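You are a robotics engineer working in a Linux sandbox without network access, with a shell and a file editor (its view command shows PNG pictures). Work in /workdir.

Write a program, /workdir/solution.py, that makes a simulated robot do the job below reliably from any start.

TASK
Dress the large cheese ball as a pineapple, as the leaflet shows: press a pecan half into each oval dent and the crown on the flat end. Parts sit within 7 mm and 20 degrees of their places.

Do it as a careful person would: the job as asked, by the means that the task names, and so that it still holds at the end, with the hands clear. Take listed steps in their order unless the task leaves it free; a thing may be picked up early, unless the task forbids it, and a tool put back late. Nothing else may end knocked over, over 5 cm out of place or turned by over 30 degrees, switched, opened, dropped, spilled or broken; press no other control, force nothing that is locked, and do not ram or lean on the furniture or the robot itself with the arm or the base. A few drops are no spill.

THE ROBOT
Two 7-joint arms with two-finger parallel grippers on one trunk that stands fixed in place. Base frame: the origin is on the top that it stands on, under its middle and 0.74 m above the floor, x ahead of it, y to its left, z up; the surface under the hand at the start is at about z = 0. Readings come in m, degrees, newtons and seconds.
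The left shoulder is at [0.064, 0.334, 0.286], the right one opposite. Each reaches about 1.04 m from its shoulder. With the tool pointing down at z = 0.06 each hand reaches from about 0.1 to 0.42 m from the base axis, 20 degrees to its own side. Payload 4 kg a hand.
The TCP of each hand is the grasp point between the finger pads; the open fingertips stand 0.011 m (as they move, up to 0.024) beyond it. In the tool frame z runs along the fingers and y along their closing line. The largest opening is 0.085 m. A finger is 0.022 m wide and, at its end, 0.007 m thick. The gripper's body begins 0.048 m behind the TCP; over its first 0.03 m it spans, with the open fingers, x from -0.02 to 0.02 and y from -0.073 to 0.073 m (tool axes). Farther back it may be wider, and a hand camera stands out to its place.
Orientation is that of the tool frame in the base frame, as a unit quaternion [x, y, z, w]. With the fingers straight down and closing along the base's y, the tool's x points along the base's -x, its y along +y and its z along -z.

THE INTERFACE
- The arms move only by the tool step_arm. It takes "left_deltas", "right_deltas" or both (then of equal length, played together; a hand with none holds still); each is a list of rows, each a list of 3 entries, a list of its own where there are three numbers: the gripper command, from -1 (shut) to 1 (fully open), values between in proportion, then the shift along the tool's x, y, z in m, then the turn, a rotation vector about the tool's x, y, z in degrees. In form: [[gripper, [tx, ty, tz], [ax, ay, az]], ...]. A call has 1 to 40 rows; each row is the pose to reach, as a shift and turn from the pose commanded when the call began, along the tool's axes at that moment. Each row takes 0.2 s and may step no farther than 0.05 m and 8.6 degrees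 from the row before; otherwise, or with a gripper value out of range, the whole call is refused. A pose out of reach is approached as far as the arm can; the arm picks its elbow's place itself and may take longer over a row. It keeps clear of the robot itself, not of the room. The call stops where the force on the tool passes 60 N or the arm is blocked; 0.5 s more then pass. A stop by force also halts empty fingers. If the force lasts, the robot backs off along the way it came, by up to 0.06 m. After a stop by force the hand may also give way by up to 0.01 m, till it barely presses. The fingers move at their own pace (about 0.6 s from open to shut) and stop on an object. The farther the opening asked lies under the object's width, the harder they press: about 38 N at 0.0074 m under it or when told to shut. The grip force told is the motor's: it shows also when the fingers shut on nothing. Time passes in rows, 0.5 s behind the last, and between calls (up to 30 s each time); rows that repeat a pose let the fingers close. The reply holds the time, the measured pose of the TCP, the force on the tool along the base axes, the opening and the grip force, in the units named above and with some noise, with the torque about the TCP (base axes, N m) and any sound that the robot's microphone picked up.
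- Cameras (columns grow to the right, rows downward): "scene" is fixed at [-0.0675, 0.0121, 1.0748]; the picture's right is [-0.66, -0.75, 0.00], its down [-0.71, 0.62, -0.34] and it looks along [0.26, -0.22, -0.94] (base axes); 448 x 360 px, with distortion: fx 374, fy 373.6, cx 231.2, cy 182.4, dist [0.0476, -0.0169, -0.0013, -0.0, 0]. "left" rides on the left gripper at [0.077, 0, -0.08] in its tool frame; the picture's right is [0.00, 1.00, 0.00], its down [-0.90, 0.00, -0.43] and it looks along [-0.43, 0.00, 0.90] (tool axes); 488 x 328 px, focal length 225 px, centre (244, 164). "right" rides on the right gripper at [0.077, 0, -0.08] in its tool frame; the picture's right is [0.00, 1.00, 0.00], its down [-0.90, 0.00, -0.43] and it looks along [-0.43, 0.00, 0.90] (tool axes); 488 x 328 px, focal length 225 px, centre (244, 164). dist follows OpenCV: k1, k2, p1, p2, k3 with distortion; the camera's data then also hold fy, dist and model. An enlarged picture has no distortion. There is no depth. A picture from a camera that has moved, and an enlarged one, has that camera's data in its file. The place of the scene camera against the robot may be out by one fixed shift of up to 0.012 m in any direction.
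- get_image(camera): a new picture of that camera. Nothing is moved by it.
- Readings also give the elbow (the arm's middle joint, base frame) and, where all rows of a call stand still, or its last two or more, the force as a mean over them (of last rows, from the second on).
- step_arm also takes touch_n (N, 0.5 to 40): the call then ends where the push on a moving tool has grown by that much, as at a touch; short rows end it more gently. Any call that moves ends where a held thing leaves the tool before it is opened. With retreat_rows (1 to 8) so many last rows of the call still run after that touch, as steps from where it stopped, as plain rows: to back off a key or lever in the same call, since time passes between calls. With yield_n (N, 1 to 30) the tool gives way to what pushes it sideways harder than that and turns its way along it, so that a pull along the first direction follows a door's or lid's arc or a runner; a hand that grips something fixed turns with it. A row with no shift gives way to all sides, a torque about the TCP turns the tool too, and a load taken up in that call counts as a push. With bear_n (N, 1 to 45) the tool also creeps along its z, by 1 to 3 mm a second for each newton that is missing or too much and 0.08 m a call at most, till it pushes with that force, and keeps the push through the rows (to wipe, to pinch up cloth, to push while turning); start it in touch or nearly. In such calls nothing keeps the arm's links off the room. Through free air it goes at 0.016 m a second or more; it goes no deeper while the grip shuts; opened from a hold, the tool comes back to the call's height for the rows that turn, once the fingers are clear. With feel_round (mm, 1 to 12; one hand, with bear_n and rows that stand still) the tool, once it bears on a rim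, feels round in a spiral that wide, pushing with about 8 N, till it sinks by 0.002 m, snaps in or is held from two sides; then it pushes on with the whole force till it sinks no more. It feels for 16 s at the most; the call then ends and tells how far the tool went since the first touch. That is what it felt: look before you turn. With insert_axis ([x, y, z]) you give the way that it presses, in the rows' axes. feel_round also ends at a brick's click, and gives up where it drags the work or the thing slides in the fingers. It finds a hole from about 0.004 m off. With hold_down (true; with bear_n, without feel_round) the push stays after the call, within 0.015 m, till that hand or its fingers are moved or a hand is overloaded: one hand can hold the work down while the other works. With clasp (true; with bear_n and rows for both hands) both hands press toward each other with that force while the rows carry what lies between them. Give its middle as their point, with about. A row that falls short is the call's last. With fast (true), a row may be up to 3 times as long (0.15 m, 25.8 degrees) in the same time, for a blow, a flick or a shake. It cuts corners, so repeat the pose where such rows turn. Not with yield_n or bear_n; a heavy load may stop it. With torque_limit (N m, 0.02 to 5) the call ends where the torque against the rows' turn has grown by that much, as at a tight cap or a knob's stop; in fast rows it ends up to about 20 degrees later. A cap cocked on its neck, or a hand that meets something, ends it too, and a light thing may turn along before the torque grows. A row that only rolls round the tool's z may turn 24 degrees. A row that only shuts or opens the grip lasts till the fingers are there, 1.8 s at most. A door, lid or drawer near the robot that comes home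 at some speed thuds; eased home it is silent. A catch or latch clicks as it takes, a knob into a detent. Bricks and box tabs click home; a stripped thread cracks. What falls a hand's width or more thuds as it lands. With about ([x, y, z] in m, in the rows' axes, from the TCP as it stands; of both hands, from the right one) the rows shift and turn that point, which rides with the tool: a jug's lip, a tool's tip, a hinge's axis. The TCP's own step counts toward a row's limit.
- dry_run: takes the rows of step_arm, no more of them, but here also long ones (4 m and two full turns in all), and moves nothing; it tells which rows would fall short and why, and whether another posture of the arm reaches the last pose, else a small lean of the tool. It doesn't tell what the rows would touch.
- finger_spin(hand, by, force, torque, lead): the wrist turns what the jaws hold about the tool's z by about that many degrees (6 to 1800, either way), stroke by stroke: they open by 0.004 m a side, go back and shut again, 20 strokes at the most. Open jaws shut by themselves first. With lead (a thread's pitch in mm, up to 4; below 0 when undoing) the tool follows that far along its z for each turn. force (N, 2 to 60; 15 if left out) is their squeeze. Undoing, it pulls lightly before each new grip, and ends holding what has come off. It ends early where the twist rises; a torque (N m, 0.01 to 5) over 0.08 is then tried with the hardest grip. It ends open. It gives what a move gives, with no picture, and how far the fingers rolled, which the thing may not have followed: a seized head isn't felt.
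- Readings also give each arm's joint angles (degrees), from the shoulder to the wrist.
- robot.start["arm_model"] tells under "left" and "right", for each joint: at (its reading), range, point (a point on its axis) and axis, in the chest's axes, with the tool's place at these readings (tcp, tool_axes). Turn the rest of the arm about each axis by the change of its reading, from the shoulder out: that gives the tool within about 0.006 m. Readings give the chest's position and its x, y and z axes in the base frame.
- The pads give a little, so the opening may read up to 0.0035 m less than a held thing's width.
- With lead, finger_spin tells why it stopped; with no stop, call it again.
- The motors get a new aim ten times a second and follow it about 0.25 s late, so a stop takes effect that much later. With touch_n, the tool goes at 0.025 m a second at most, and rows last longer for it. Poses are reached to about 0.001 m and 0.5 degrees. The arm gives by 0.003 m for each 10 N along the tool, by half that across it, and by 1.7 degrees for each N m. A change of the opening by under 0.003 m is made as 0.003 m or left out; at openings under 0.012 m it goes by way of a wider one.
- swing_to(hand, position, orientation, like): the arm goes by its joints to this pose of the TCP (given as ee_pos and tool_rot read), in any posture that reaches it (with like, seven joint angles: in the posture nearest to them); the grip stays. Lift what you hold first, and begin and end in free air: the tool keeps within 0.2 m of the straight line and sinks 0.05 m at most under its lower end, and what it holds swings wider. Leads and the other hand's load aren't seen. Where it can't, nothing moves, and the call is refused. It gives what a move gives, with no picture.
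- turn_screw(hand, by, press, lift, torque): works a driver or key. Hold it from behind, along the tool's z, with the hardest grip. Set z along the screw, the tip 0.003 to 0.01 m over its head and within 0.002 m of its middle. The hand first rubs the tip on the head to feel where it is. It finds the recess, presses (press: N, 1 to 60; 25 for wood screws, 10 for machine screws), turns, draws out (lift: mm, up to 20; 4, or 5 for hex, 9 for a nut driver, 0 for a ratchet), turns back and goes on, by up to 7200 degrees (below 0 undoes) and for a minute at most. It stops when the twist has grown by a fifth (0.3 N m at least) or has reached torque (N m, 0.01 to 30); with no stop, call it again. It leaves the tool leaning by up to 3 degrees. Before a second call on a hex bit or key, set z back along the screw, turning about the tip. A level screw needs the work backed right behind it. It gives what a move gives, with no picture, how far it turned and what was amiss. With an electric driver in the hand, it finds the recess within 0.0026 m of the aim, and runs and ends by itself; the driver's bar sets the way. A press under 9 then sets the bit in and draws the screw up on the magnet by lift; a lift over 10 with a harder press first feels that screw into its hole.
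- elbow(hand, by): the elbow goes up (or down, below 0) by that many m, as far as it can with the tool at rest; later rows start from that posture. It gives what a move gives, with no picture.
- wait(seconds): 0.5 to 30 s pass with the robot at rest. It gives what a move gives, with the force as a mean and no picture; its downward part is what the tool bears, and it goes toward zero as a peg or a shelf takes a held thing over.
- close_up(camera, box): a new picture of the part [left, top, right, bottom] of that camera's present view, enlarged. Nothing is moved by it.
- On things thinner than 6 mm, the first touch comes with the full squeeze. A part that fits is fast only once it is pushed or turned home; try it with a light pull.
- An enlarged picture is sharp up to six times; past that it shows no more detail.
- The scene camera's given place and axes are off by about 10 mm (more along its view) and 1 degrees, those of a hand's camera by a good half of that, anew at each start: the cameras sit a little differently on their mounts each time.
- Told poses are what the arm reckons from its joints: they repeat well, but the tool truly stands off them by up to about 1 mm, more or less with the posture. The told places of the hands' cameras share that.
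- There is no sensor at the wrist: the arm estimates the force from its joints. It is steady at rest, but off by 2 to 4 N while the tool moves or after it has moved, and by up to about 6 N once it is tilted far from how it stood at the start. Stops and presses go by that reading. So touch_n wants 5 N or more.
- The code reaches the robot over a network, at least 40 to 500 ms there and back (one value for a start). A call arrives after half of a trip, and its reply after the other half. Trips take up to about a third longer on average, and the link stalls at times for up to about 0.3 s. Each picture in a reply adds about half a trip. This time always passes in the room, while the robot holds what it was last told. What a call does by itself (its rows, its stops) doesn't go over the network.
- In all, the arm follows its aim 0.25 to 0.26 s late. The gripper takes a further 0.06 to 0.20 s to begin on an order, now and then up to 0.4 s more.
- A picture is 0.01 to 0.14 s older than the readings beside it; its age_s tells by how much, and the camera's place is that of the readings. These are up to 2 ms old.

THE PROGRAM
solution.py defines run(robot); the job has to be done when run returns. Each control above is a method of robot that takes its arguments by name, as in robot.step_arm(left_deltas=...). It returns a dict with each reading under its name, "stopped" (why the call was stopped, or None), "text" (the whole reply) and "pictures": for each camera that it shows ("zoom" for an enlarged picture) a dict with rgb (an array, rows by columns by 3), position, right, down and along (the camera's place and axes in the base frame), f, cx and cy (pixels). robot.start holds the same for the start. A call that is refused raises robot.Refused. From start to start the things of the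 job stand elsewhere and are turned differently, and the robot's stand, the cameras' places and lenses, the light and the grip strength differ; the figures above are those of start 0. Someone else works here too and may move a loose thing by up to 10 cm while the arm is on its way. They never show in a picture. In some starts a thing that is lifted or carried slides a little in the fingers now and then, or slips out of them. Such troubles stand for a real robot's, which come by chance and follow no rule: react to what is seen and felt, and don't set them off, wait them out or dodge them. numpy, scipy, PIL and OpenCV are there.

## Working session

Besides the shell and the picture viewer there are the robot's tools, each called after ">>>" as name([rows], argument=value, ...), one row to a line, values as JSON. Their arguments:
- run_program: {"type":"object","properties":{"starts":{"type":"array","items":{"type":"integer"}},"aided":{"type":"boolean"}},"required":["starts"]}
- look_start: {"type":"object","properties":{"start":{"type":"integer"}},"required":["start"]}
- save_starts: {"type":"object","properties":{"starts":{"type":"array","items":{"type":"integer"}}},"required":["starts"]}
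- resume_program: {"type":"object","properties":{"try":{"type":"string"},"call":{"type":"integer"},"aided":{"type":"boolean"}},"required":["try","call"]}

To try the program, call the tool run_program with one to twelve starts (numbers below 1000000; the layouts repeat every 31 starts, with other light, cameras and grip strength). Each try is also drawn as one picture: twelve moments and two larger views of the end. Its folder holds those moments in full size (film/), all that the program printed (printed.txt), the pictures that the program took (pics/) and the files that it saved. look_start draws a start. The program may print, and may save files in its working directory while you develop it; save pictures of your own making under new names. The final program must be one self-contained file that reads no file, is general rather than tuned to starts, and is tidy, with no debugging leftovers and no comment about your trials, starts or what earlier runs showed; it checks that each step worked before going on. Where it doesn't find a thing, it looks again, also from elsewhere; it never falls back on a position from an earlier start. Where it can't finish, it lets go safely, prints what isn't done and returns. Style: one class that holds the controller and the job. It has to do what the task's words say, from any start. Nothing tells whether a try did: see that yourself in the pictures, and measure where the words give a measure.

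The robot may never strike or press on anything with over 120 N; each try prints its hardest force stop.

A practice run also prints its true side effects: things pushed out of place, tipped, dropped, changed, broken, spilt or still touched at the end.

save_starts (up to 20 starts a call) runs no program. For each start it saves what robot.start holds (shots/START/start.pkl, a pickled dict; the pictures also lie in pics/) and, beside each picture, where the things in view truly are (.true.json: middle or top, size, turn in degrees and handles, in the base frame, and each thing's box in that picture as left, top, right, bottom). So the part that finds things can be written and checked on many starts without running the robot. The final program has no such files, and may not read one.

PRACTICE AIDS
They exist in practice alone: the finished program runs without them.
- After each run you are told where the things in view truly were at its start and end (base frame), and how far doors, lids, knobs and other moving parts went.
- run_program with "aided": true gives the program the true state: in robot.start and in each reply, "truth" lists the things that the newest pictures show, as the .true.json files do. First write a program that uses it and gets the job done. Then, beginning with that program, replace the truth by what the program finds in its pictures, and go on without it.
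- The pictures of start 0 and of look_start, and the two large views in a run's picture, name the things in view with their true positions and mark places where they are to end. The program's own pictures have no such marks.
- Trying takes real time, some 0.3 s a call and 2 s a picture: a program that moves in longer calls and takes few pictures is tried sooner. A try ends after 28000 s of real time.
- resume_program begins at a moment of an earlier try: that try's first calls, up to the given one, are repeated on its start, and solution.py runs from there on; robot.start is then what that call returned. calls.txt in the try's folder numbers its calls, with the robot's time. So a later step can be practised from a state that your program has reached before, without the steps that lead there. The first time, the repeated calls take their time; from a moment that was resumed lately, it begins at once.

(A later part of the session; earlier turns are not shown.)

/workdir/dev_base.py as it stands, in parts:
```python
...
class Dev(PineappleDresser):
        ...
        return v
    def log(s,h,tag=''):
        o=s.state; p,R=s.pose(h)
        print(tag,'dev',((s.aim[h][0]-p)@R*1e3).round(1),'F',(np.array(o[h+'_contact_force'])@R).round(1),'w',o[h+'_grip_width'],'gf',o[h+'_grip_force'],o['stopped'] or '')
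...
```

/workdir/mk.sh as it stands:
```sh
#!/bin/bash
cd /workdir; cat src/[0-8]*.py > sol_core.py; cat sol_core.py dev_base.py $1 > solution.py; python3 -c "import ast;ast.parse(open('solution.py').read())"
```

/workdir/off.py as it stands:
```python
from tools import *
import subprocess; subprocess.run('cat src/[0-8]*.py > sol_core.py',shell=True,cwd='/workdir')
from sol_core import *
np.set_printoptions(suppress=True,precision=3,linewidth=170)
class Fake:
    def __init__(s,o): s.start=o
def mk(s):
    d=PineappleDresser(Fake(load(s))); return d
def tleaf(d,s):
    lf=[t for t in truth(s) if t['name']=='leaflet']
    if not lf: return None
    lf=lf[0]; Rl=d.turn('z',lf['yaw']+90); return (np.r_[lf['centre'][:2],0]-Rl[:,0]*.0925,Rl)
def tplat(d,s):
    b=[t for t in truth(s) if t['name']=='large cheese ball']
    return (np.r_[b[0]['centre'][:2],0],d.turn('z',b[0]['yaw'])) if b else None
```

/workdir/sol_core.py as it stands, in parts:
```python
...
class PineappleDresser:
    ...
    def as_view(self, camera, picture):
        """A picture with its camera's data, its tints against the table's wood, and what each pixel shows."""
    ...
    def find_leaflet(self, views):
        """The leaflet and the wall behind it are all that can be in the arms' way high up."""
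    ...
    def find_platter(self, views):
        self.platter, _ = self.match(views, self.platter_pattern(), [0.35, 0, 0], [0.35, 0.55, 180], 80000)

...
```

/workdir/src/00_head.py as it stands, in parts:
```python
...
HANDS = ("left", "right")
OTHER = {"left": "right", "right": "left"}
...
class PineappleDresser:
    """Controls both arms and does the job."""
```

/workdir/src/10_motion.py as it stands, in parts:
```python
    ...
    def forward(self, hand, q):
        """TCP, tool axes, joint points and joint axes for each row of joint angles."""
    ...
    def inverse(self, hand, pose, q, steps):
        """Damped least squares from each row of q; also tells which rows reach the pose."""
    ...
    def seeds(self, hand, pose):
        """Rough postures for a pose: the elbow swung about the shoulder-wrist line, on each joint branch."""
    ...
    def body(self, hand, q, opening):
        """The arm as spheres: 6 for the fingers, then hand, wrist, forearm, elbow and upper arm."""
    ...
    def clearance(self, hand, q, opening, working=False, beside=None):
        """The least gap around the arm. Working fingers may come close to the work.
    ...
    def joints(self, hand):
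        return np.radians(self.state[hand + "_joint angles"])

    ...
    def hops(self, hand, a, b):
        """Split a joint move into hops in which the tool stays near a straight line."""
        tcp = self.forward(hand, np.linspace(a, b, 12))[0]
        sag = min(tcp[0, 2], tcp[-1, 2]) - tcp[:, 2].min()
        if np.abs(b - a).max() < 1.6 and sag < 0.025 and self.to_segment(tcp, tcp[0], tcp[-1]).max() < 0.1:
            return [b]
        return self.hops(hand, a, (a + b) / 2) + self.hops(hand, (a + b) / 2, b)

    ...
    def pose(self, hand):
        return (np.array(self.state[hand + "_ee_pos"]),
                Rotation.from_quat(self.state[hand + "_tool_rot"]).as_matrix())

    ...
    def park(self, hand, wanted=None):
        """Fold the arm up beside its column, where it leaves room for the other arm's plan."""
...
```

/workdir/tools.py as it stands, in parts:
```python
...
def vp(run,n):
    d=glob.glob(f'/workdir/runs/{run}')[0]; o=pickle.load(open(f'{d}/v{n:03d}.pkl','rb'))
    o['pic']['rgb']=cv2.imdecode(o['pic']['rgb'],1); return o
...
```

View /workdir/runs/037_start13/film.png

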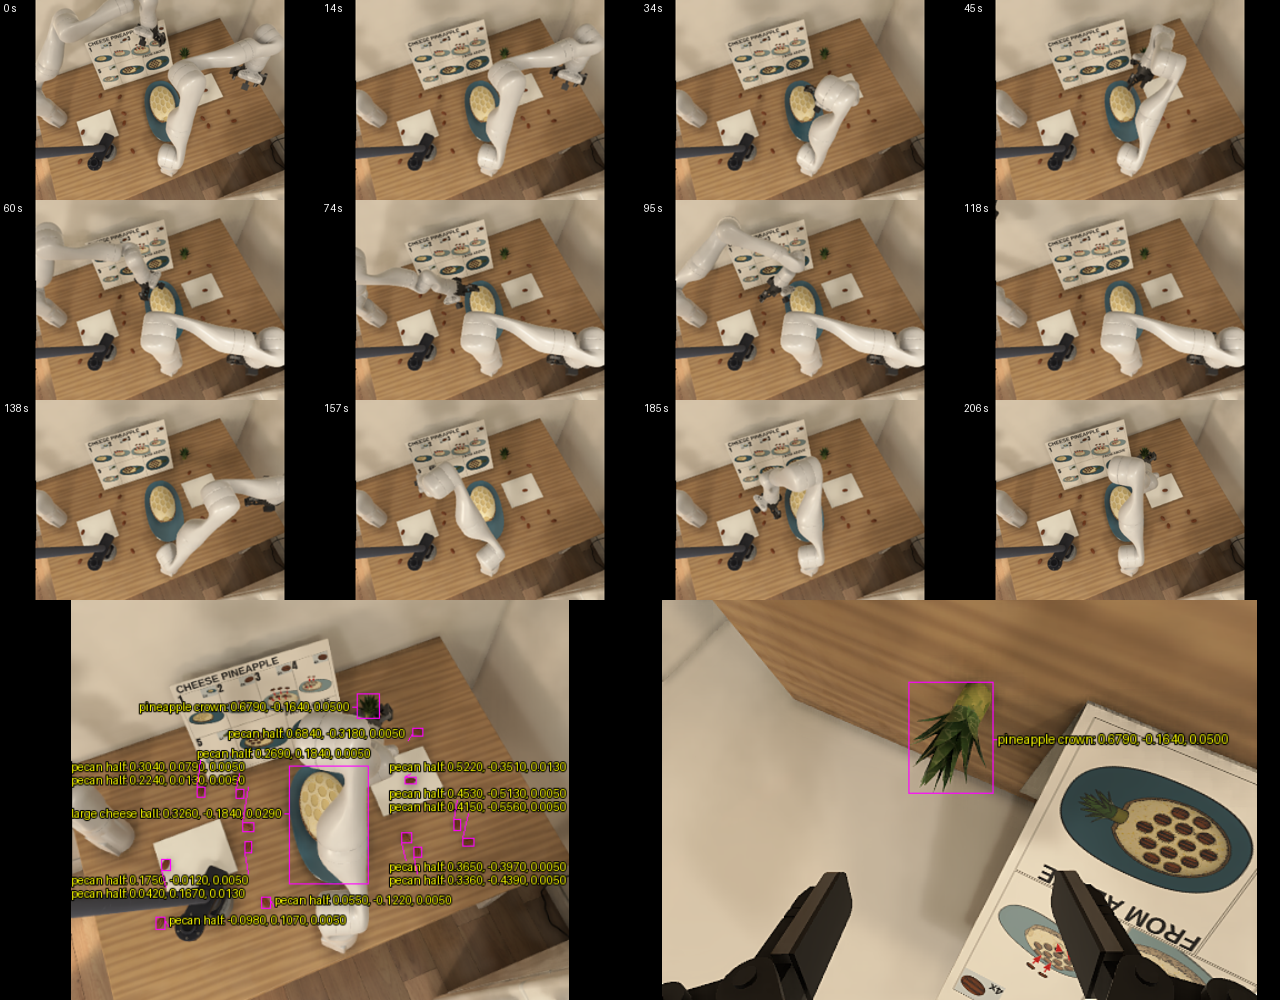

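View /workdir/v/a.png

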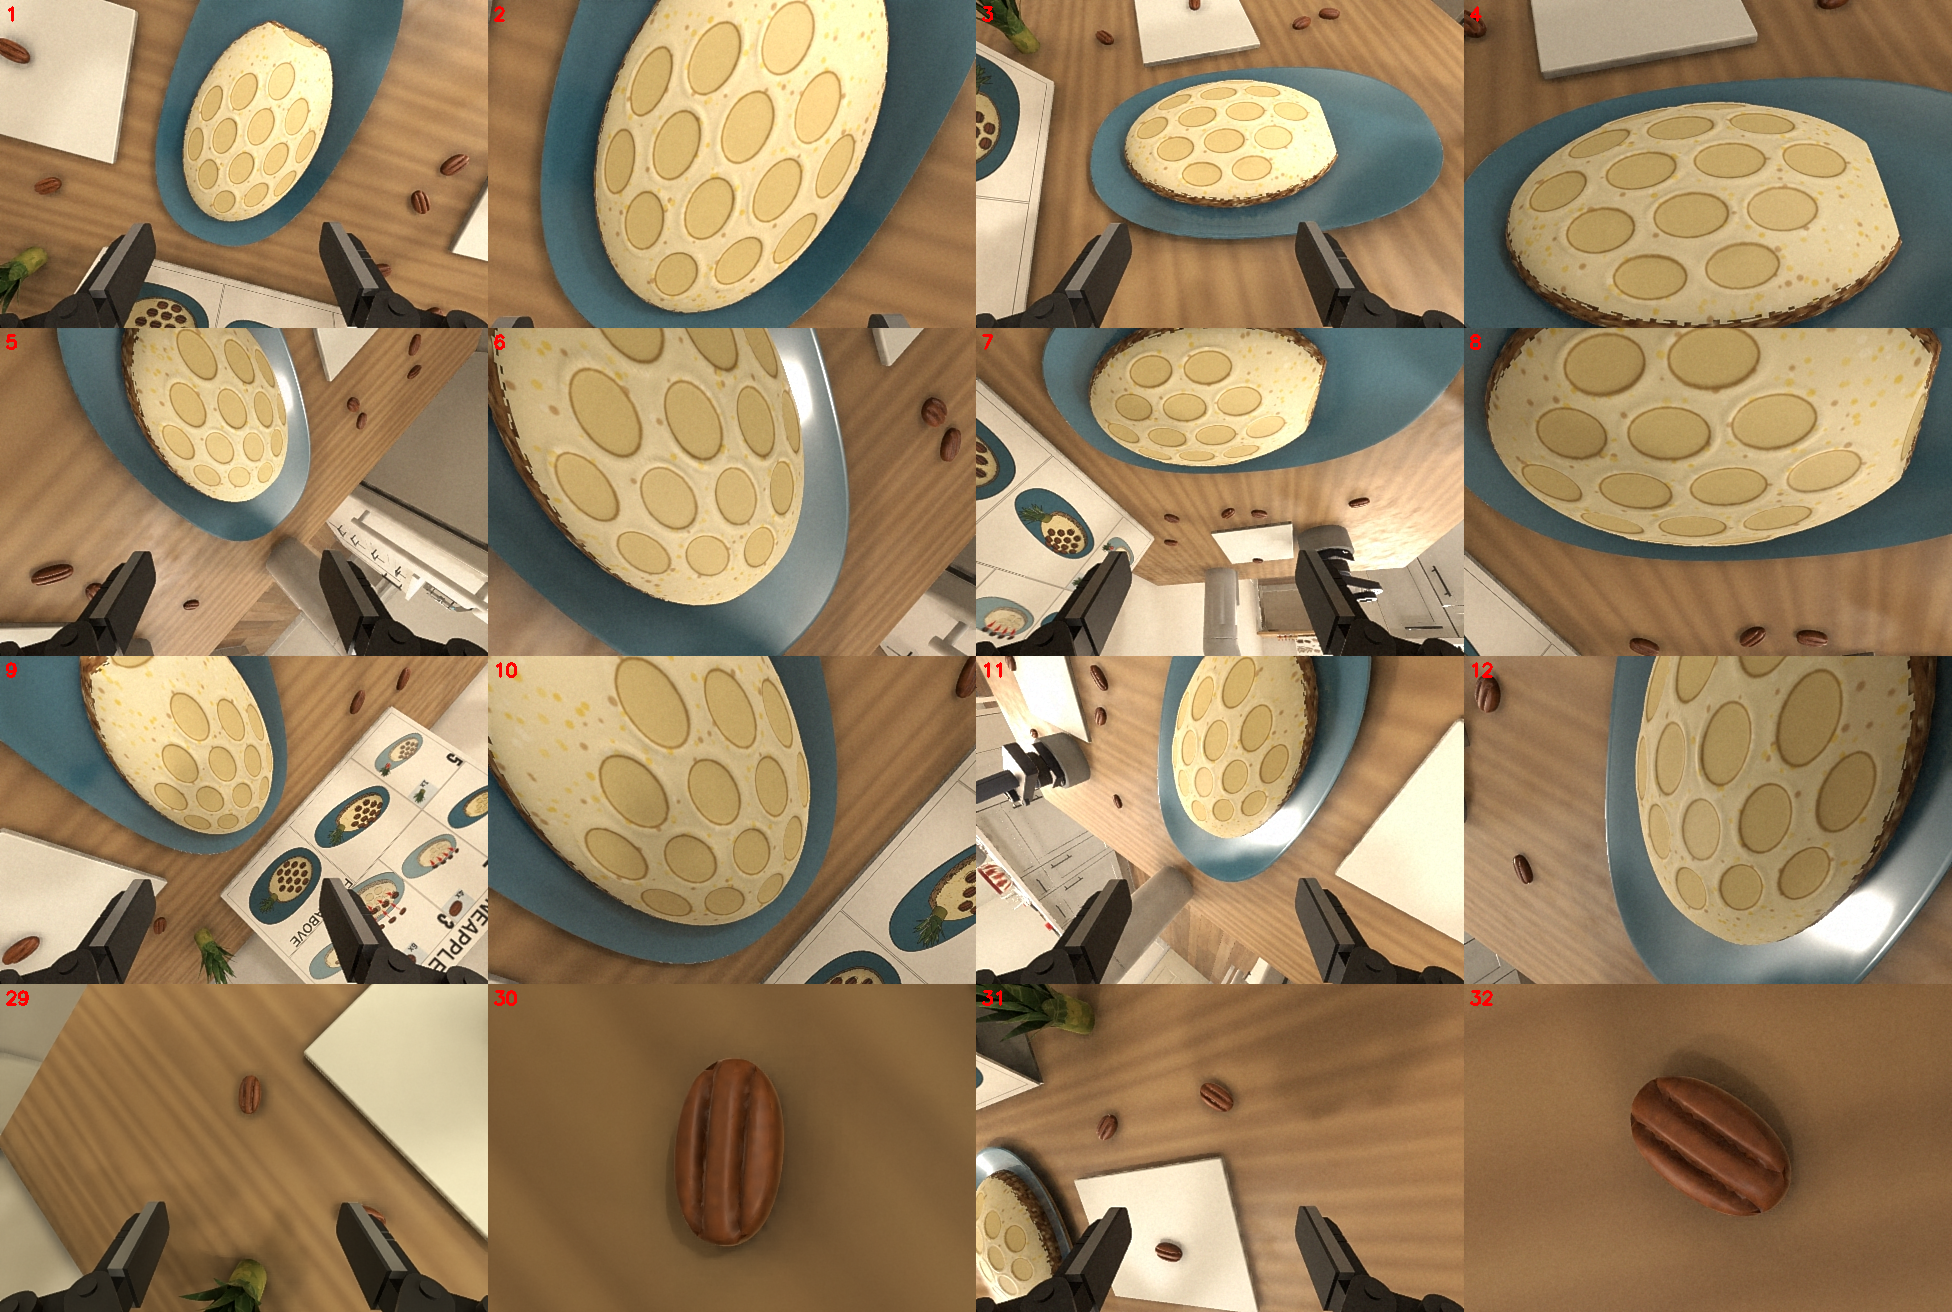

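```bash
cd /workdir && cat > dev4.py <<'EOF'
def run(robot):
    o=robot.start; print(o['text'][:1500])
    for c in ('left','scene'):
        p=robot.get_image(camera=c)['pictures'][c]; cv2.imwrite(c+'_x.png',p['rgb'][...,::-1])
EOF
./mk.sh dev4.py
```

```text
(no output)
```

>>> resume_program(try="037_start13", call=60, aided=true)

```text
start 13: the program ran to its end; ended at 119 s after 2 calls; force stops 0; side effects: none; picture: runs/038_start13/film.png
truly, at the start (base frame, m): large cheese ball middle [0.326, -0.184, 0.029], turned -145.0 degrees; pecan half middle [0.224, 0.013, 0.005], turned -96.0 degrees; pecan half middle [0.684, -0.318, 0.005], turned 87.0 degrees; pecan half middle [0.304, 0.079, 0.005], turned -12.0 degrees; pecan half middle [0.522, -0.351, 0.013], turned -60.0 degrees; pecan half middle [0.175, -0.012, 0.005], turned 11.0 degrees; pecan half middle [0.365, -0.397, 0.005], turned -118.0 degrees; pecan half middle [-0.098, 0.107, 0.005], turned 176.0 degrees; pecan half middle [0.415, -0.556, 0.005], turned 123.0 degrees; pecan half middle [0.269, 0.184, 0.005], turned -174.0 degrees; pecan half middle [0.336, -0.439, 0.005], turned -154.0 degrees; pecan half middle [0.055, -0.122, 0.005], turned -126.0 degrees; pecan half middle [0.453, -0.513, 0.005], turned -152.0 degrees; pecan half middle [0.042, 0.167, 0.013], turned -176.0 degrees; pecan half middle [0.597, -0.228, 0.005], turned -11.0 degrees; pineapple crown middle [0.679, -0.164, 0.05], turned 127.0 degrees
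truly, at the end (base frame, m): large cheese ball middle [0.326, -0.184, 0.029], turned -145.0 degrees; pecan half middle [0.224, 0.013, 0.005], turned -96.0 degrees; pecan half middle [0.684, -0.318, 0.005], turned 87.0 degrees; pecan half middle [0.304, 0.079, 0.005], turned -12.0 degrees; pecan half middle [0.522, -0.351, 0.013], turned -60.0 degrees; pecan half middle [0.175, -0.012, 0.005], turned 11.0 degrees; pecan half middle [0.365, -0.397, 0.005], turned -118.0 degrees; pecan half middle [-0.098, 0.107, 0.005], turned 176.0 degrees; pecan half middle [0.415, -0.556, 0.005], turned 123.0 degrees; pecan half middle [0.269, 0.184, 0.005], turned -174.0 degrees; pecan half middle [0.055, -0.122, 0.005], turned -126.0 degrees; pecan half middle [0.453, -0.513, 0.005], turned -152.0 degrees; pecan half middle [0.042, 0.167, 0.013], turned -176.0 degrees; pecan half middle [0.597, -0.228, 0.005], turned -11.0 degrees; pineapple crown middle [0.679, -0.164, 0.05], turned 127.0 degrees
t: 118.4
left_ee_pos: [0.2887, 0.2688, 0.7493]
left_tool_rot: [0.643, -0.305, 0.546, -0.442]
left_contact_force: [-0.5, -1.2, 1.5]
left_torque: [0.42, 0.03, 0.12]
left_grip_width: 0.0851
left_grip_force: 0.0
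left_joint angles: [49.9, -28.4, -27.0, 96.6, 76.7, 92.2, -6.9]
left_elbow: [-0.0661, 0.4889, 0.654]
right_ee_pos: [0.1332, -0.6058, 0.3555]
right_tool_rot: [0.991, 0.131, 0.001, -0.001]
right_contact_force: [1.4, -1.2, 1.1]
right_torque: [0.22, 0.32, -0.05]
right_grip_width: 0.0851
right_grip_force: 0.1
right_joint angles: [-53.3, -4.4, 20.4, 101.6, 1.5, 82.6, 88.4]
right_elbow: [0.0371, -0.3089, 0.7062]
chest position: [0.0, -0.0, 0.2859]
chest axes: [[1.0, 0.0, 0.0], [0.0, 1.0, 0.0], [0.0, 0.0, 1.0]]
```

```bash
cd /workdir && cat > t.py <<'EOF'
from off import *
d=mk(13); o=vp('037_start13',29); d.state=dict(o['state']); d.leaflet=o['leaflet']; d.platter=o['platter']; d.aim={h:d.pose(h) for h in HANDS}
d.crown_axis=(np.r_[.679,-.164,.02],np.r_[.679,-.164,.075])
print(np.degrees(d.chain['left']['limits']))
def swing(h,pose,q):
    print('swing',h,pose[0],np.degrees(q).round(0)); d.state[h+'_joint angles']=np.degrees(q); d.aim[h]=pose
d.swing=swing
d.park('left')
EOF
python3 t.py; grep -n "swing" runs/037_start13/printed.txt | head; head -c 600 runs/037_start13/calls.txt
```

```text
[[-175.  175.]
 [-126.  126.]
 [-175.  175.]
 [   2.  145.]
 [-175.  175.]
 [-117.  117.]
 [-175.  175.]]
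swing left [ 0.546 -0.064  0.484] [  30.   24.  -26.   55. -154.  -74. -139.]
swing left [0.267 0.197 0.651] [  25.  -21.  -27.   70. -153. -100. -138.]
swing left [0.122 0.595 0.646] [  -9.  -37.   14.   80. -146.  -91. -144.]
swing left [-0.318  0.539  0.442] [ -44.  -53.   55.   89. -139.  -82. -150.]
swing left [-0.009  0.605  0.356] [  -7.  -28.   64.  103. -155.  -91. -127.]
1 9.1 s swing_to
2 11.9 s swing_to
3 14.4 s swing_to
4 17.1 s swing_to
5 17.2 s get_image
6 17.6 s close_up
7 20.1 s swing_to
8 20.2 s get_image
9 20.4 s close_up
10 25.7 s swing_to
11 25.8 s get_image
12 26.0 s close_up
13 29.5 s swing_to
14 29.6 s get_image
15 29.8 s close_up
16 34.4 s swing_to
17 34.5 s get_image
18 34.6 s close_up
19 39.7 s swing_to
20 44.5 s swing_to
21 44.6 s get_image
22 44.8 s close_up
23 47.1 s swing_to
24 49.1 s swing_to
25 52.2 s swing_to
26 54.6 s swing_to
27 57.0 s swing_to
28 59.7 s swing_to
29 59.7 s get_image
30 60.1 s close_up
31 62.8 s swing_to
32 62.8 s get_
```

>>> resume_program(try="037_start13", call=61, aided=true)

```text
start 13: the program ran to its end; ended at 129 s after 2 calls; force stops 1, the hardest at 65 N; side effects: none; picture: runs/039_start13/film.png
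truly, at the start (base frame, m): large cheese ball middle [0.326, -0.184, 0.029], turned -145.0 degrees; pecan half middle [0.224, 0.013, 0.005], turned -96.0 degrees; pecan half middle [0.684, -0.318, 0.005], turned 87.0 degrees; pecan half middle [0.304, 0.079, 0.005], turned -12.0 degrees; pecan half middle [0.522, -0.351, 0.013], turned -60.0 degrees; pecan half middle [0.175, -0.012, 0.005], turned 11.0 degrees; pecan half middle [0.365, -0.397, 0.005], turned -118.0 degrees; pecan half middle [-0.098, 0.107, 0.005], turned 176.0 degrees; pecan half middle [0.415, -0.556, 0.005], turned 123.0 degrees; pecan half middle [0.269, 0.184, 0.005], turned -174.0 degrees; pecan half middle [0.336, -0.439, 0.005], turned -154.0 degrees; pecan half middle [0.055, -0.122, 0.005], turned -126.0 degrees; pecan half middle [0.453, -0.513, 0.005], turned -152.0 degrees; pecan half middle [0.042, 0.167, 0.013], turned -176.0 degrees; pecan half middle [0.597, -0.228, 0.005], turned -11.0 degrees; pineapple crown middle [0.679, -0.164, 0.05], turned 127.0 degrees
truly, at the end (base frame, m): large cheese ball middle [0.326, -0.184, 0.029], turned -145.0 degrees; pecan half middle [0.224, 0.013, 0.005], turned -96.0 degrees; pecan half middle [0.684, -0.318, 0.005], turned 87.0 degrees; pecan half middle [0.304, 0.079, 0.005], turned -12.0 degrees; pecan half middle [0.522, -0.351, 0.013], turned -60.0 degrees; pecan half middle [0.175, -0.012, 0.005], turned 11.0 degrees; pecan half middle [0.365, -0.397, 0.005], turned -118.0 degrees; pecan half middle [-0.098, 0.107, 0.005], turned 176.0 degrees; pecan half middle [0.415, -0.556, 0.005], turned 123.0 degrees; pecan half middle [0.269, 0.184, 0.005], turned -174.0 degrees; pecan half middle [0.055, -0.122, 0.005], turned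 -126.0 degrees; pecan half middle [0.453, -0.513, 0.005], turned -152.0 degrees; pecan half middle [0.042, 0.167, 0.013], turned -176.0 degrees; pecan half middle [0.597, -0.228, 0.005], turned -11.0 degrees; pineapple crown middle [0.679, -0.164, 0.05], turned 127.0 degrees
t: 128.7
left_ee_pos: [0.31, 0.449, 0.8725]
left_tool_rot: [-0.452, 0.399, -0.155, 0.783]
left_contact_force: [-20.9, -9.2, -6.7]
left_torque: [-0.01, 0.21, -0.22]
left_grip_width: 0.0835
left_grip_force: 0.0
left_joint angles: [3.8, -35.4, -11.1, 94.1, -101.1, -51.3, -123.1]
left_elbow: [-0.1841, 0.3519, 0.628]
right_ee_pos: [0.1332, -0.6056, 0.3555]
right_tool_rot: [0.991, 0.131, 0.001, 0.0]
right_contact_force: [0.4, -0.8, 1.1]
right_torque: [0.21, 0.19, -0.02]
right_grip_width: 0.0851
right_grip_force: 0.1
right_joint angles: [-53.3, -4.4, 20.3, 101.6, 1.5, 82.6, 88.4]
right_elbow: [0.0371, -0.3089, 0.7062]
chest position: [-0.0001, 0.0001, 0.2859]
chest axes: [[1.0, 0.0002, 0.0005], [-0.0002, 1.0, 0.0001], [-0.0005, -0.0001, 1.0]]
stops so far: 1, the hardest at 65 N
stopped (left hand): the force on the tool passed its limit at 65 N (the readings are from after the stop); the commanded pose is now the measured one
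```

```bash
cd /workdir && cat > t.py <<'EOF'
from off import *
d=mk(13); o=vp('037_start13',29); d.state=dict(o['state']); d.leaflet=o['leaflet']; d.platter=o['platter']; d.aim={h:d.pose(h) for h in HANDS}
pose=(np.array([0.2887, 0.2688, 0.7493]),Rotation.from_quat([0.643, -0.305, 0.546, -0.442]).as_matrix())
q,ok=d.inverse('left',pose,d.seeds('left',pose),20)
q=q[ok]; q=(q+np.pi)%(2*np.pi)-np.pi
for r in q:
    if r[1]<0 and r[5]<0:
        c,ra=d.body('left',r[None],.085); f=(np.linalg.norm(c[0,:19,None]-c[0,None,-18:],axis=-1)-ra[-18:]-ra[:19,None])
        print(np.degrees(r).round(0),d.clearance('left',r[None],.085))
EOF
python3 t.py
```

```text
[-133.  -43.   27.   98.   71. -140.  -74.] [0.056]
[-142.  -40.   29.   98.   59. -148.  -81.] [0.019]
[-152.  -36.   29.   98.   42. -156.  -94.] [-0.003]
[-163.  -33.   29.   98.   16. -160. -116.] [-0.]
[-176.  -30.   27.   98.  -16. -160. -144.] [0.004]
[ 171.  -27.   23.   98.  -42. -155. -165.] [0.034]
[ 155.  -24.   17.   98.  -59. -148. -178.] [0.059]
[ 138.  -22.   10.   98.  -70. -140.  176.] [0.074]
[ 119.  -21.    0.   97.  -79. -131.  172.] [0.073]
[  99.  -22.   -9.   97.  -86. -121.  170.] [0.073]
[  81.  -23.  -17.   97.  -92. -112.  170.] [0.073]
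[  65.  -25.  -23.   97.  -97. -102.  171.] [0.073]
[  51.  -28.  -27.   97. -103.  -93.  173.] [0.073]
[  39.  -31.  -29.   97. -108.  -84.  175.] [0.074]
[  28.  -35.  -29.   97. -115.  -76.  179.] [0.074]
[  18.  -38.  -29.   97. -122.  -67. -177.] [0.075]
[   9.  -41.  -28.   97. -131.  -60. -170.] [0.077]
```

>>> resume_program(try="037_start13", call=59, aided=true)

```text
start 13: the program ran to its end; ended at 107 s after 2 calls; force stops 0; side effects: none; picture: runs/040_start13/film.png
truly, at the start (base frame, m): large cheese ball middle [0.326, -0.184, 0.029], turned -145.0 degrees; pecan half middle [0.224, 0.013, 0.005], turned -96.0 degrees; pecan half middle [0.684, -0.318, 0.005], turned 87.0 degrees; pecan half middle [0.304, 0.079, 0.005], turned -12.0 degrees; pecan half middle [0.522, -0.351, 0.013], turned -60.0 degrees; pecan half middle [0.175, -0.012, 0.005], turned 11.0 degrees; pecan half middle [0.365, -0.397, 0.005], turned -118.0 degrees; pecan half middle [-0.098, 0.107, 0.005], turned 176.0 degrees; pecan half middle [0.415, -0.556, 0.005], turned 123.0 degrees; pecan half middle [0.269, 0.184, 0.005], turned -174.0 degrees; pecan half middle [0.336, -0.439, 0.005], turned -154.0 degrees; pecan half middle [0.055, -0.122, 0.005], turned -126.0 degrees; pecan half middle [0.453, -0.513, 0.005], turned -152.0 degrees; pecan half middle [0.042, 0.167, 0.013], turned -176.0 degrees; pecan half middle [0.597, -0.228, 0.005], turned -11.0 degrees; pineapple crown middle [0.679, -0.164, 0.05], turned 127.0 degrees
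truly, at the end (base frame, m): large cheese ball middle [0.326, -0.184, 0.029], turned -145.0 degrees; pecan half middle [0.224, 0.013, 0.005], turned -96.0 degrees; pecan half middle [0.684, -0.318, 0.005], turned 87.0 degrees; pecan half middle [0.304, 0.079, 0.005], turned -12.0 degrees; pecan half middle [0.522, -0.351, 0.013], turned -60.0 degrees; pecan half middle [0.175, -0.012, 0.005], turned 11.0 degrees; pecan half middle [0.365, -0.397, 0.005], turned -118.0 degrees; pecan half middle [-0.098, 0.107, 0.005], turned 176.0 degrees; pecan half middle [0.415, -0.556, 0.005], turned 123.0 degrees; pecan half middle [0.269, 0.184, 0.005], turned -174.0 degrees; pecan half middle [0.055, -0.122, 0.005], turned -126.0 degrees; pecan half middle [0.453, -0.513, 0.005], turned -152.0 degrees; pecan half middle [0.042, 0.167, 0.013], turned -176.0 degrees; pecan half middle [0.597, -0.228, 0.005], turned -11.0 degrees; pineapple crown middle [0.679, -0.164, 0.05], turned 127.0 degrees
t: 106.2
left_ee_pos: [0.605, 0.008, 0.571]
left_tool_rot: [0.685, -0.567, 0.422, -0.179]
left_contact_force: [1.2, -1.2, 0.4]
left_torque: [0.4, 0.09, 0.06]
left_grip_width: 0.0851
left_grip_force: 0.0
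left_joint angles: [21.2, 13.0, -25.0, 68.5, -145.4, -52.3, -153.3]
left_elbow: [0.1479, 0.3019, 0.696]
right_ee_pos: [0.1332, -0.6058, 0.3555]
right_tool_rot: [0.991, 0.131, 0.001, -0.001]
right_contact_force: [1.6, -1.2, 0.9]
right_torque: [0.22, 0.35, -0.05]
right_grip_width: 0.0851
right_grip_force: 0.1
right_joint angles: [-53.3, -4.4, 20.4, 101.6, 1.5, 82.6, 88.4]
right_elbow: [0.0371, -0.3089, 0.7062]
chest position: [0.0, -0.0, 0.2859]
chest axes: [[1.0, 0.0, 0.0], [0.0, 1.0, 0.0], [0.0, 0.0, 1.0]]
```

```bash
cd /workdir && cat > dev4.py <<'EOF'
def run(robot):
    d=Dev(robot); d.keep=False
    V=[d.as_view(c,p) for c,p in robot.start['pictures'].items()]
    d.find_leaflet(V); d.find_platter(V); h='right'
    d.park('left'); d.park(h); print(np.degrees(d.joints(h)))
    def to(q):
        q=np.radians(q); tcp,tool=d.forward(h,q)[:2]; t0=d.state['t']
        try: d.swing(h,(tcp[0],tool[0]),q)
        except Setback as e: print('  ',np.degrees(q),str(e)[:300]); return False
        dq=np.degrees(d.joints(h)-q); print(np.degrees(q).round(),'dq',dq.round(1),'gap',d.clearance(h,q[None],.085).round(3),round(d.state['t']-t0,1)); return np.abs(dq).max()<20
    base=np.array([-20,5,10,80,0,70,90.])
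    to(base)
    for j,vals in ((6,(150,160,164,167,170,173)),(5,(95,102,106,109,112,115)),(4,(80,150,160,164,167,170,173))):
        for v in vals:
            q=base.copy(); q[j]=v
            if not to(q): break
        if j==4: q[4]=80; to(q)
        to(base)
    for r in (90,45,0,-45,-90,-135):
        q=base.copy(); q[5]=104; q[6]=r; to(q)
EOF
./mk.sh dev4.py
```

```text
(no output)
```

>>> run_program(starts=[0], aided=true)

```text
start 0: the program ran to its end; ended at 91 s after 33 calls; force stops 0; side effects: none; picture: runs/041_start0/film.png
truly, at the start (base frame, m): large cheese ball middle [0.361, -0.223, 0.029], turned -92.0 degrees; pecan half middle [0.399, -0.002, 0.005], turned -148.0 degrees; pecan half middle [0.337, -0.458, 0.013], turned 23.0 degrees; pecan half middle [0.371, 0.065, 0.009], turned -85.0 degrees; pecan half middle [0.166, -0.213, 0.005], turned -157.0 degrees; pecan half middle [0.448, 0.013, 0.005], turned 107.0 degrees; pecan half middle [0.503, -0.594, 0.005], turned -155.0 degrees; pecan half middle [0.415, 0.065, 0.005], turned 32.0 degrees; pecan half middle [0.504, -0.276, 0.005], turned -28.0 degrees; pecan half middle [0.359, 0.248, 0.005], turned 56.0 degrees; pecan half middle [0.5, -0.023, 0.005], turned 40.0 degrees; pecan half middle [0.188, -0.01, 0.005], turned 31.0 degrees; pecan half middle [0.37, -0.524, 0.013], turned -26.0 degrees; pineapple crown middle [0.498, -0.497, 0.05], turned 180.0 degrees; pecan board middle [0.344, -0.548, 0.004], turned -99.0 degrees; leaflet middle [0.636, -0.21, 0.133], turned -90.0 degrees
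truly, at the end (base frame, m): large cheese ball middle [0.361, -0.223, 0.029], turned -92.0 degrees; pecan half middle [0.399, -0.002, 0.005], turned -148.0 degrees; pecan half middle [0.337, -0.458, 0.013], turned 23.0 degrees; pecan half middle [0.371, 0.065, 0.009], turned -85.0 degrees; pecan half middle [0.166, -0.213, 0.005], turned -157.0 degrees; pecan half middle [0.448, 0.013, 0.005], turned 107.0 degrees; pecan half middle [0.503, -0.594, 0.005], turned -155.0 degrees; pecan half middle [0.415, 0.065, 0.005], turned 32.0 degrees; pecan half middle [0.504, -0.276, 0.005], turned -28.0 degrees; pecan half middle [0.359, 0.248, 0.005], turned 56.0 degrees; pecan half middle [0.127, -0.407, 0.005], turned -128.0 degrees; pecan half middle [0.5, -0.023, 0.005], turned 40.0 degrees; pecan half middle [0.188, -0.536, 0.005], turned -35.0 degrees; pecan half middle [0.188, -0.01, 0.005], turned 31.0 degrees; pecan half middle [0.37, -0.524, 0.013], turned -26.0 degrees; pineapple crown middle [0.498, -0.497, 0.05], turned 180.0 degrees
-20.   5.  10.  80.   0.  70. 164.] dq [ 0.5  0.1  0.4 -0.1  0.1  0.1 -0.1] gap [0.22] 1.0
[-20.   5.  10.  80.   0.  70. 167.] dq [ 0.2  0.2  0.2 -0.3  0.   0.3 -0.4] gap [0.22] 1.0
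[-20.   5.  10.  80.   0.  70. 170.] dq [ 0.1  0.   0.  -0.1  0.2  0.  -0.3] gap [0.22] 1.0
[-20.   5.  10.  80.   0.  70. 173.] dq [ 0.   0.2 -0.2 -0.3  0.2  0.3 -0.4] gap [0.22] 1.0
[-20.   5.  10.  80.   0.  70.  90.] dq [ 4.2 -0.1  4.6  0.3 -0.3 -0.2  0.5] gap [0.22] 5.0
[-20.   5.  10.  80.   0.  95.  90.] dq [ 4.1 -0.1  4.3  0.2 -0.2  0.   0.4] gap [0.2] 2.1
[-20.   5.  10.  80.   0. 102.  90.] dq [ 3.9 -0.3  4.4  0.4 -0.4 -0.3  0.3] gap [0.169] 1.2
[-20.   5.  10.  80.   0. 106.  90.] dq [ 3.9 -0.3  4.3  0.3 -0.3 -0.2  0.4] gap [0.152] 1.0
[-20.   5.  10.  80.   0. 109.  90.] dq [ 3.9  0.   4.3  0.1 -0.2  0.   0.3] gap [0.139] 1.0
[-20.   5.  10.  80.   0. 112.  90.] dq [ 3.8 -0.2  4.3  0.2 -0.1 -0.1  0.5] gap [0.127] 1.0
[-20.   5.  10.  80.   0. 115.  90.] dq [ 3.7 -0.1  4.3  0.1 -0.4  0.   0.7] gap [0.114] 1.0
[-20.   5.  10.  80.   0.  70.  90.] dq [ 3.4  0.   4.   0.2 -0.7 -0.1  0.5] gap [0.22] 3.1
[-20.   5.  10.  80.  80.  70.  90.] dq [ 1.9 -0.2  2.2  0.  -0.5 -0.5  0.5] gap [0.221] 4.8
[-20.   5.  10.  80. 150.  70.  90.] dq [ 5.4 -0.2  6.   0.3 -0.3 -0.4 -0.7] gap [0.221] 4.4
[-20.   5.  10.  80. 160.  70.  90.] dq [ 5.8  0.1  6.4  0.2 -0.5  0.1 -0.5] gap [0.22] 1.5
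[-20.   5.  10.  80. 164.  70.  90.] dq [ 6.  -0.2  6.5  0.1 -0.6 -0.4 -0.5] gap [0.22] 1.0
[-20.   5.  10.  80. 167.  70.  90.] dq [ 6.1  0.1  6.7  0.1 -0.5 -0.1 -0.4] gap [0.22] 1.0
[-20.   5.  10.  80. 170.  70.  90.] dq [ 6.2 -0.2  6.8  0.3 -0.7 -0.2 -0.5] gap [0.22] 1.0
[-20.   5.  10.  80. 173.  70.  90.] dq [ 6.2  0.1  7.1  0.1 -0.4  0.1 -0.7] gap [0.22] 1.0
[-20.   5.  10.  80.  80.  70.  90.] dq [ 3.8 -0.2  4.2  0.2 -0.4 -0.5 -0.1] gap [0.221] 5.4
[-20.   5.  10.  80.   0.  70.  90.] dq [-0.7  0.1 -0.9 -0.1  0.2  0.1 -0.3] gap [0.22] 4.9
[-20.   5.  10.  80.   0. 104.  90.] dq [-0.7  0.  -1.   0.   0.1  0.  -0.2] gap [0.16] 2.5
[-20.   5.  10.  80.   0. 104.  45.] dq [ 1.6 -0.1  1.8  0.1 -0.3 -0.1  0.3] gap [0.183] 3.1
[-20.   5.  10.  80.   0. 104.   0.] dq [ 4.   0.2  4.6  0.  -0.4  0.2  0.6] gap [0.182] 3.1
[-20.   5.  10.  80.   0. 104. -45.] dq [ 6.6  0.   7.2  0.2 -0.4  0.   0.7] gap [0.18] 3.1
[-20.   5.  10.  80.   0. 104. -90.] dq [ 2.8 -0.1  3.3  0.1 -0.4 -0.1  0.4] gap [0.16] 3.1
[ -20.    5.   10.   80.    0.  104. -135.] dq [ 5.5 -0.1  6.2  0.2 -0.4  0.   0.7] gap [0.167] 3.1
```

```bash
cd /workdir && python3 - <<'EOF'
s=open('dev_base.py').read()
s=s.replace('''    def log(s,h,tag=''):''','''    def swing(s,h,pose,q):
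        q0=s.joints(h)
        try: super().swing(h,pose,q)
        finally:
            dq=np.degrees(s.joints(h)-q)
            if np.abs(dq).max()>15: print('  SWING DEVIATES call',s.robot.calls,h,'from',np.degrees(q0).round(1),'like',np.degrees(q).round(1),'got',np.degrees(s.joints(h)).round(1),pose[0])
    def log(s,h,tag=''):''')
open('dev_base.py','w').write(s)
s=open('dev3.py').read()
s=s.replace("[:5]+cr","[:2]")
open('dev4.py','w').write(s)
EOF
./mk.sh dev4.py
```

```text
(no output)
```

>>> run_program(starts=[13], aided=true)

```text
start 13: the program ran to its end; ended at 114 s after 64 calls; force stops 0; side effects: none; picture: runs/042_start13/film.png
truly, at the start (base frame, m): large cheese ball middle [0.326, -0.184, 0.029], turned -145.0 degrees; pecan half middle [0.224, 0.013, 0.005], turned -96.0 degrees; pecan half middle [0.684, -0.318, 0.005], turned 87.0 degrees; pecan half middle [0.304, 0.079, 0.005], turned -12.0 degrees; pecan half middle [0.522, -0.351, 0.013], turned -60.0 degrees; pecan half middle [0.175, -0.012, 0.005], turned 11.0 degrees; pecan half middle [0.365, -0.397, 0.005], turned -118.0 degrees; pecan half middle [-0.098, 0.107, 0.005], turned 176.0 degrees; pecan half middle [0.415, -0.556, 0.005], turned 123.0 degrees; pecan half middle [0.269, 0.184, 0.005], turned -174.0 degrees; pecan half middle [0.336, -0.439, 0.005], turned -154.0 degrees; pecan half middle [0.055, -0.122, 0.005], turned -126.0 degrees; pecan half middle [0.453, -0.513, 0.005], turned -152.0 degrees; pecan half middle [0.042, 0.167, 0.013], turned -176.0 degrees; pecan half middle [0.597, -0.228, 0.005], turned -11.0 degrees; pineapple crown middle [0.679, -0.164, 0.05], turned 127.0 degrees
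truly, at the end (base frame, m): large cheese ball middle [0.326, -0.184, 0.029], turned -145.0 degrees; pecan half middle [0.224, 0.013, 0.005], turned -96.0 degrees; pecan half middle [0.684, -0.318, 0.005], turned 87.0 degrees; pecan half middle [0.304, 0.079, 0.005], turned -12.0 degrees; pecan half middle [0.522, -0.351, 0.013], turned -60.0 degrees; pecan half middle [0.175, -0.012, 0.005], turned 11.0 degrees; pecan half middle [0.365, -0.397, 0.005], turned -118.0 degrees; pecan half middle [-0.098, 0.107, 0.005], turned 176.0 degrees; pecan half middle [0.415, -0.556, 0.005], turned 123.0 degrees; pecan half middle [0.269, 0.184, 0.005], turned -174.0 degrees; pecan half middle [0.336, -0.439, 0.005], turned -154.0 degrees; pecan half middle [0.055, -0.122, 0.005], turned -126.0 degrees; pecan half middle [0.453, -0.513, 0.005], turned -152.0 degrees; pecan half middle [0.042, 0.167, 0.013], turned -176.0 degrees; pecan half middle [0.597, -0.228, 0.005], turned -11.0 degrees; pineapple crown middle [0.679, -0.164, 0.05], turned 127.0 degrees
fit [121, 75, 83, 79, 58] 0.41 [   0.3276   -0.1835 -144.7565] ('left', array([-6.3, -0.3,  1.5]), array([ 0.74,  0.27, -0.16])) ('right', array([ 1.5, -6.6, -0.7]), array([0.01, 0.5 , 0.76]))
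fit [123, 76, 83, 79, 60] 0.43 [   0.3276   -0.1834 -144.85  ] ('left', array([-6.6, -0.1,  1.5]), array([ 0.81,  0.3 , -0.02])) ('right', array([ 1.5, -6.6, -0.7]), array([0.01, 0.5 , 0.82]))
[([0.326, -0.184, 0.029], -145.0)] 71.5 73.10247230529785
22 left pecan half [0.224 0.013 0.005] 0 74 76
24 left pecan half [0.224 0.013 0.005] 0 77 79
26 left pecan half [0.224 0.013 0.005] 0 88 90
  SWING DEVIATES call 52 left from [   6.8  -16.4    4.9  129.5  -38.8   36.  -108.5] like [  -3.1  -64.    30.2  138.1  -42.3   34.  -123.7] got [-27.2 -50.9  38.3 138.3 -61.4  59.9 -97.5] [0.2746 0.3855 0.5274]
28 right pecan half [ 0.684 -0.318  0.005] 0 105 105
30 right pecan half [ 0.684 -0.318  0.005] 0 109 109
32 right pecan half [ 0.684 -0.318  0.005] 0 114 114
```

```bash
cd /workdir && cat > dev4.py <<'EOF'
def run(robot):
    d=Dev(robot); d.keep=False
    V=[d.as_view(c,p) for c,p in robot.start['pictures'].items()]
    d.find_leaflet(V); d.find_platter(V); h='right' if abs(d.leaflet[0][1])>.1 else 'left'
    d.park(OTHER[h]); rng=np.random.default_rng(3); log=[]
    lim=d.chain[h]['limits']+[.12,-.12]
    for k in range(110):
        a=d.joints(h)
        for _ in range(3000):
            q=np.clip(a+rng.uniform(-.8,.8,7)+[0,-.1,0,0,0,0,0],lim[:,0],lim[:,1]); path=np.linspace(a,q,25)
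            tcp,tool,pts,_=d.forward(h,q)
            g=d.clearance(h,path,.085,beside=d.joints(OTHER[h]))
            if g.min()>min(.03,g[0]-.002) and g[-1]>.03 and pts[0,3,2]>.4 and tcp[0,2]>.25 and len(d.hops(h,a,q))==1 and abs(q[0])<2: break
        else: print('stuck'); break
        try: PineappleDresser.swing(d,h,(tcp[0],tool[0]),q); e=''
        except Setback as x: e=str(x)[:200]
        dq=np.abs(np.degrees(d.joints(h)-q)).max(); log.append((h,a,q,d.joints(h),e,g.min()))
        if dq>12 or e: print(k,np.degrees(q).round(),'->',np.degrees(d.joints(h)).round(),'elbow',pts[0,3].round(2),round(g.min(),3),e)
    pickle.dump((log,d.leaflet,d.platter),open('log.pkl','wb'))
EOF
./mk.sh dev4.py
```

```text
(no output)
```

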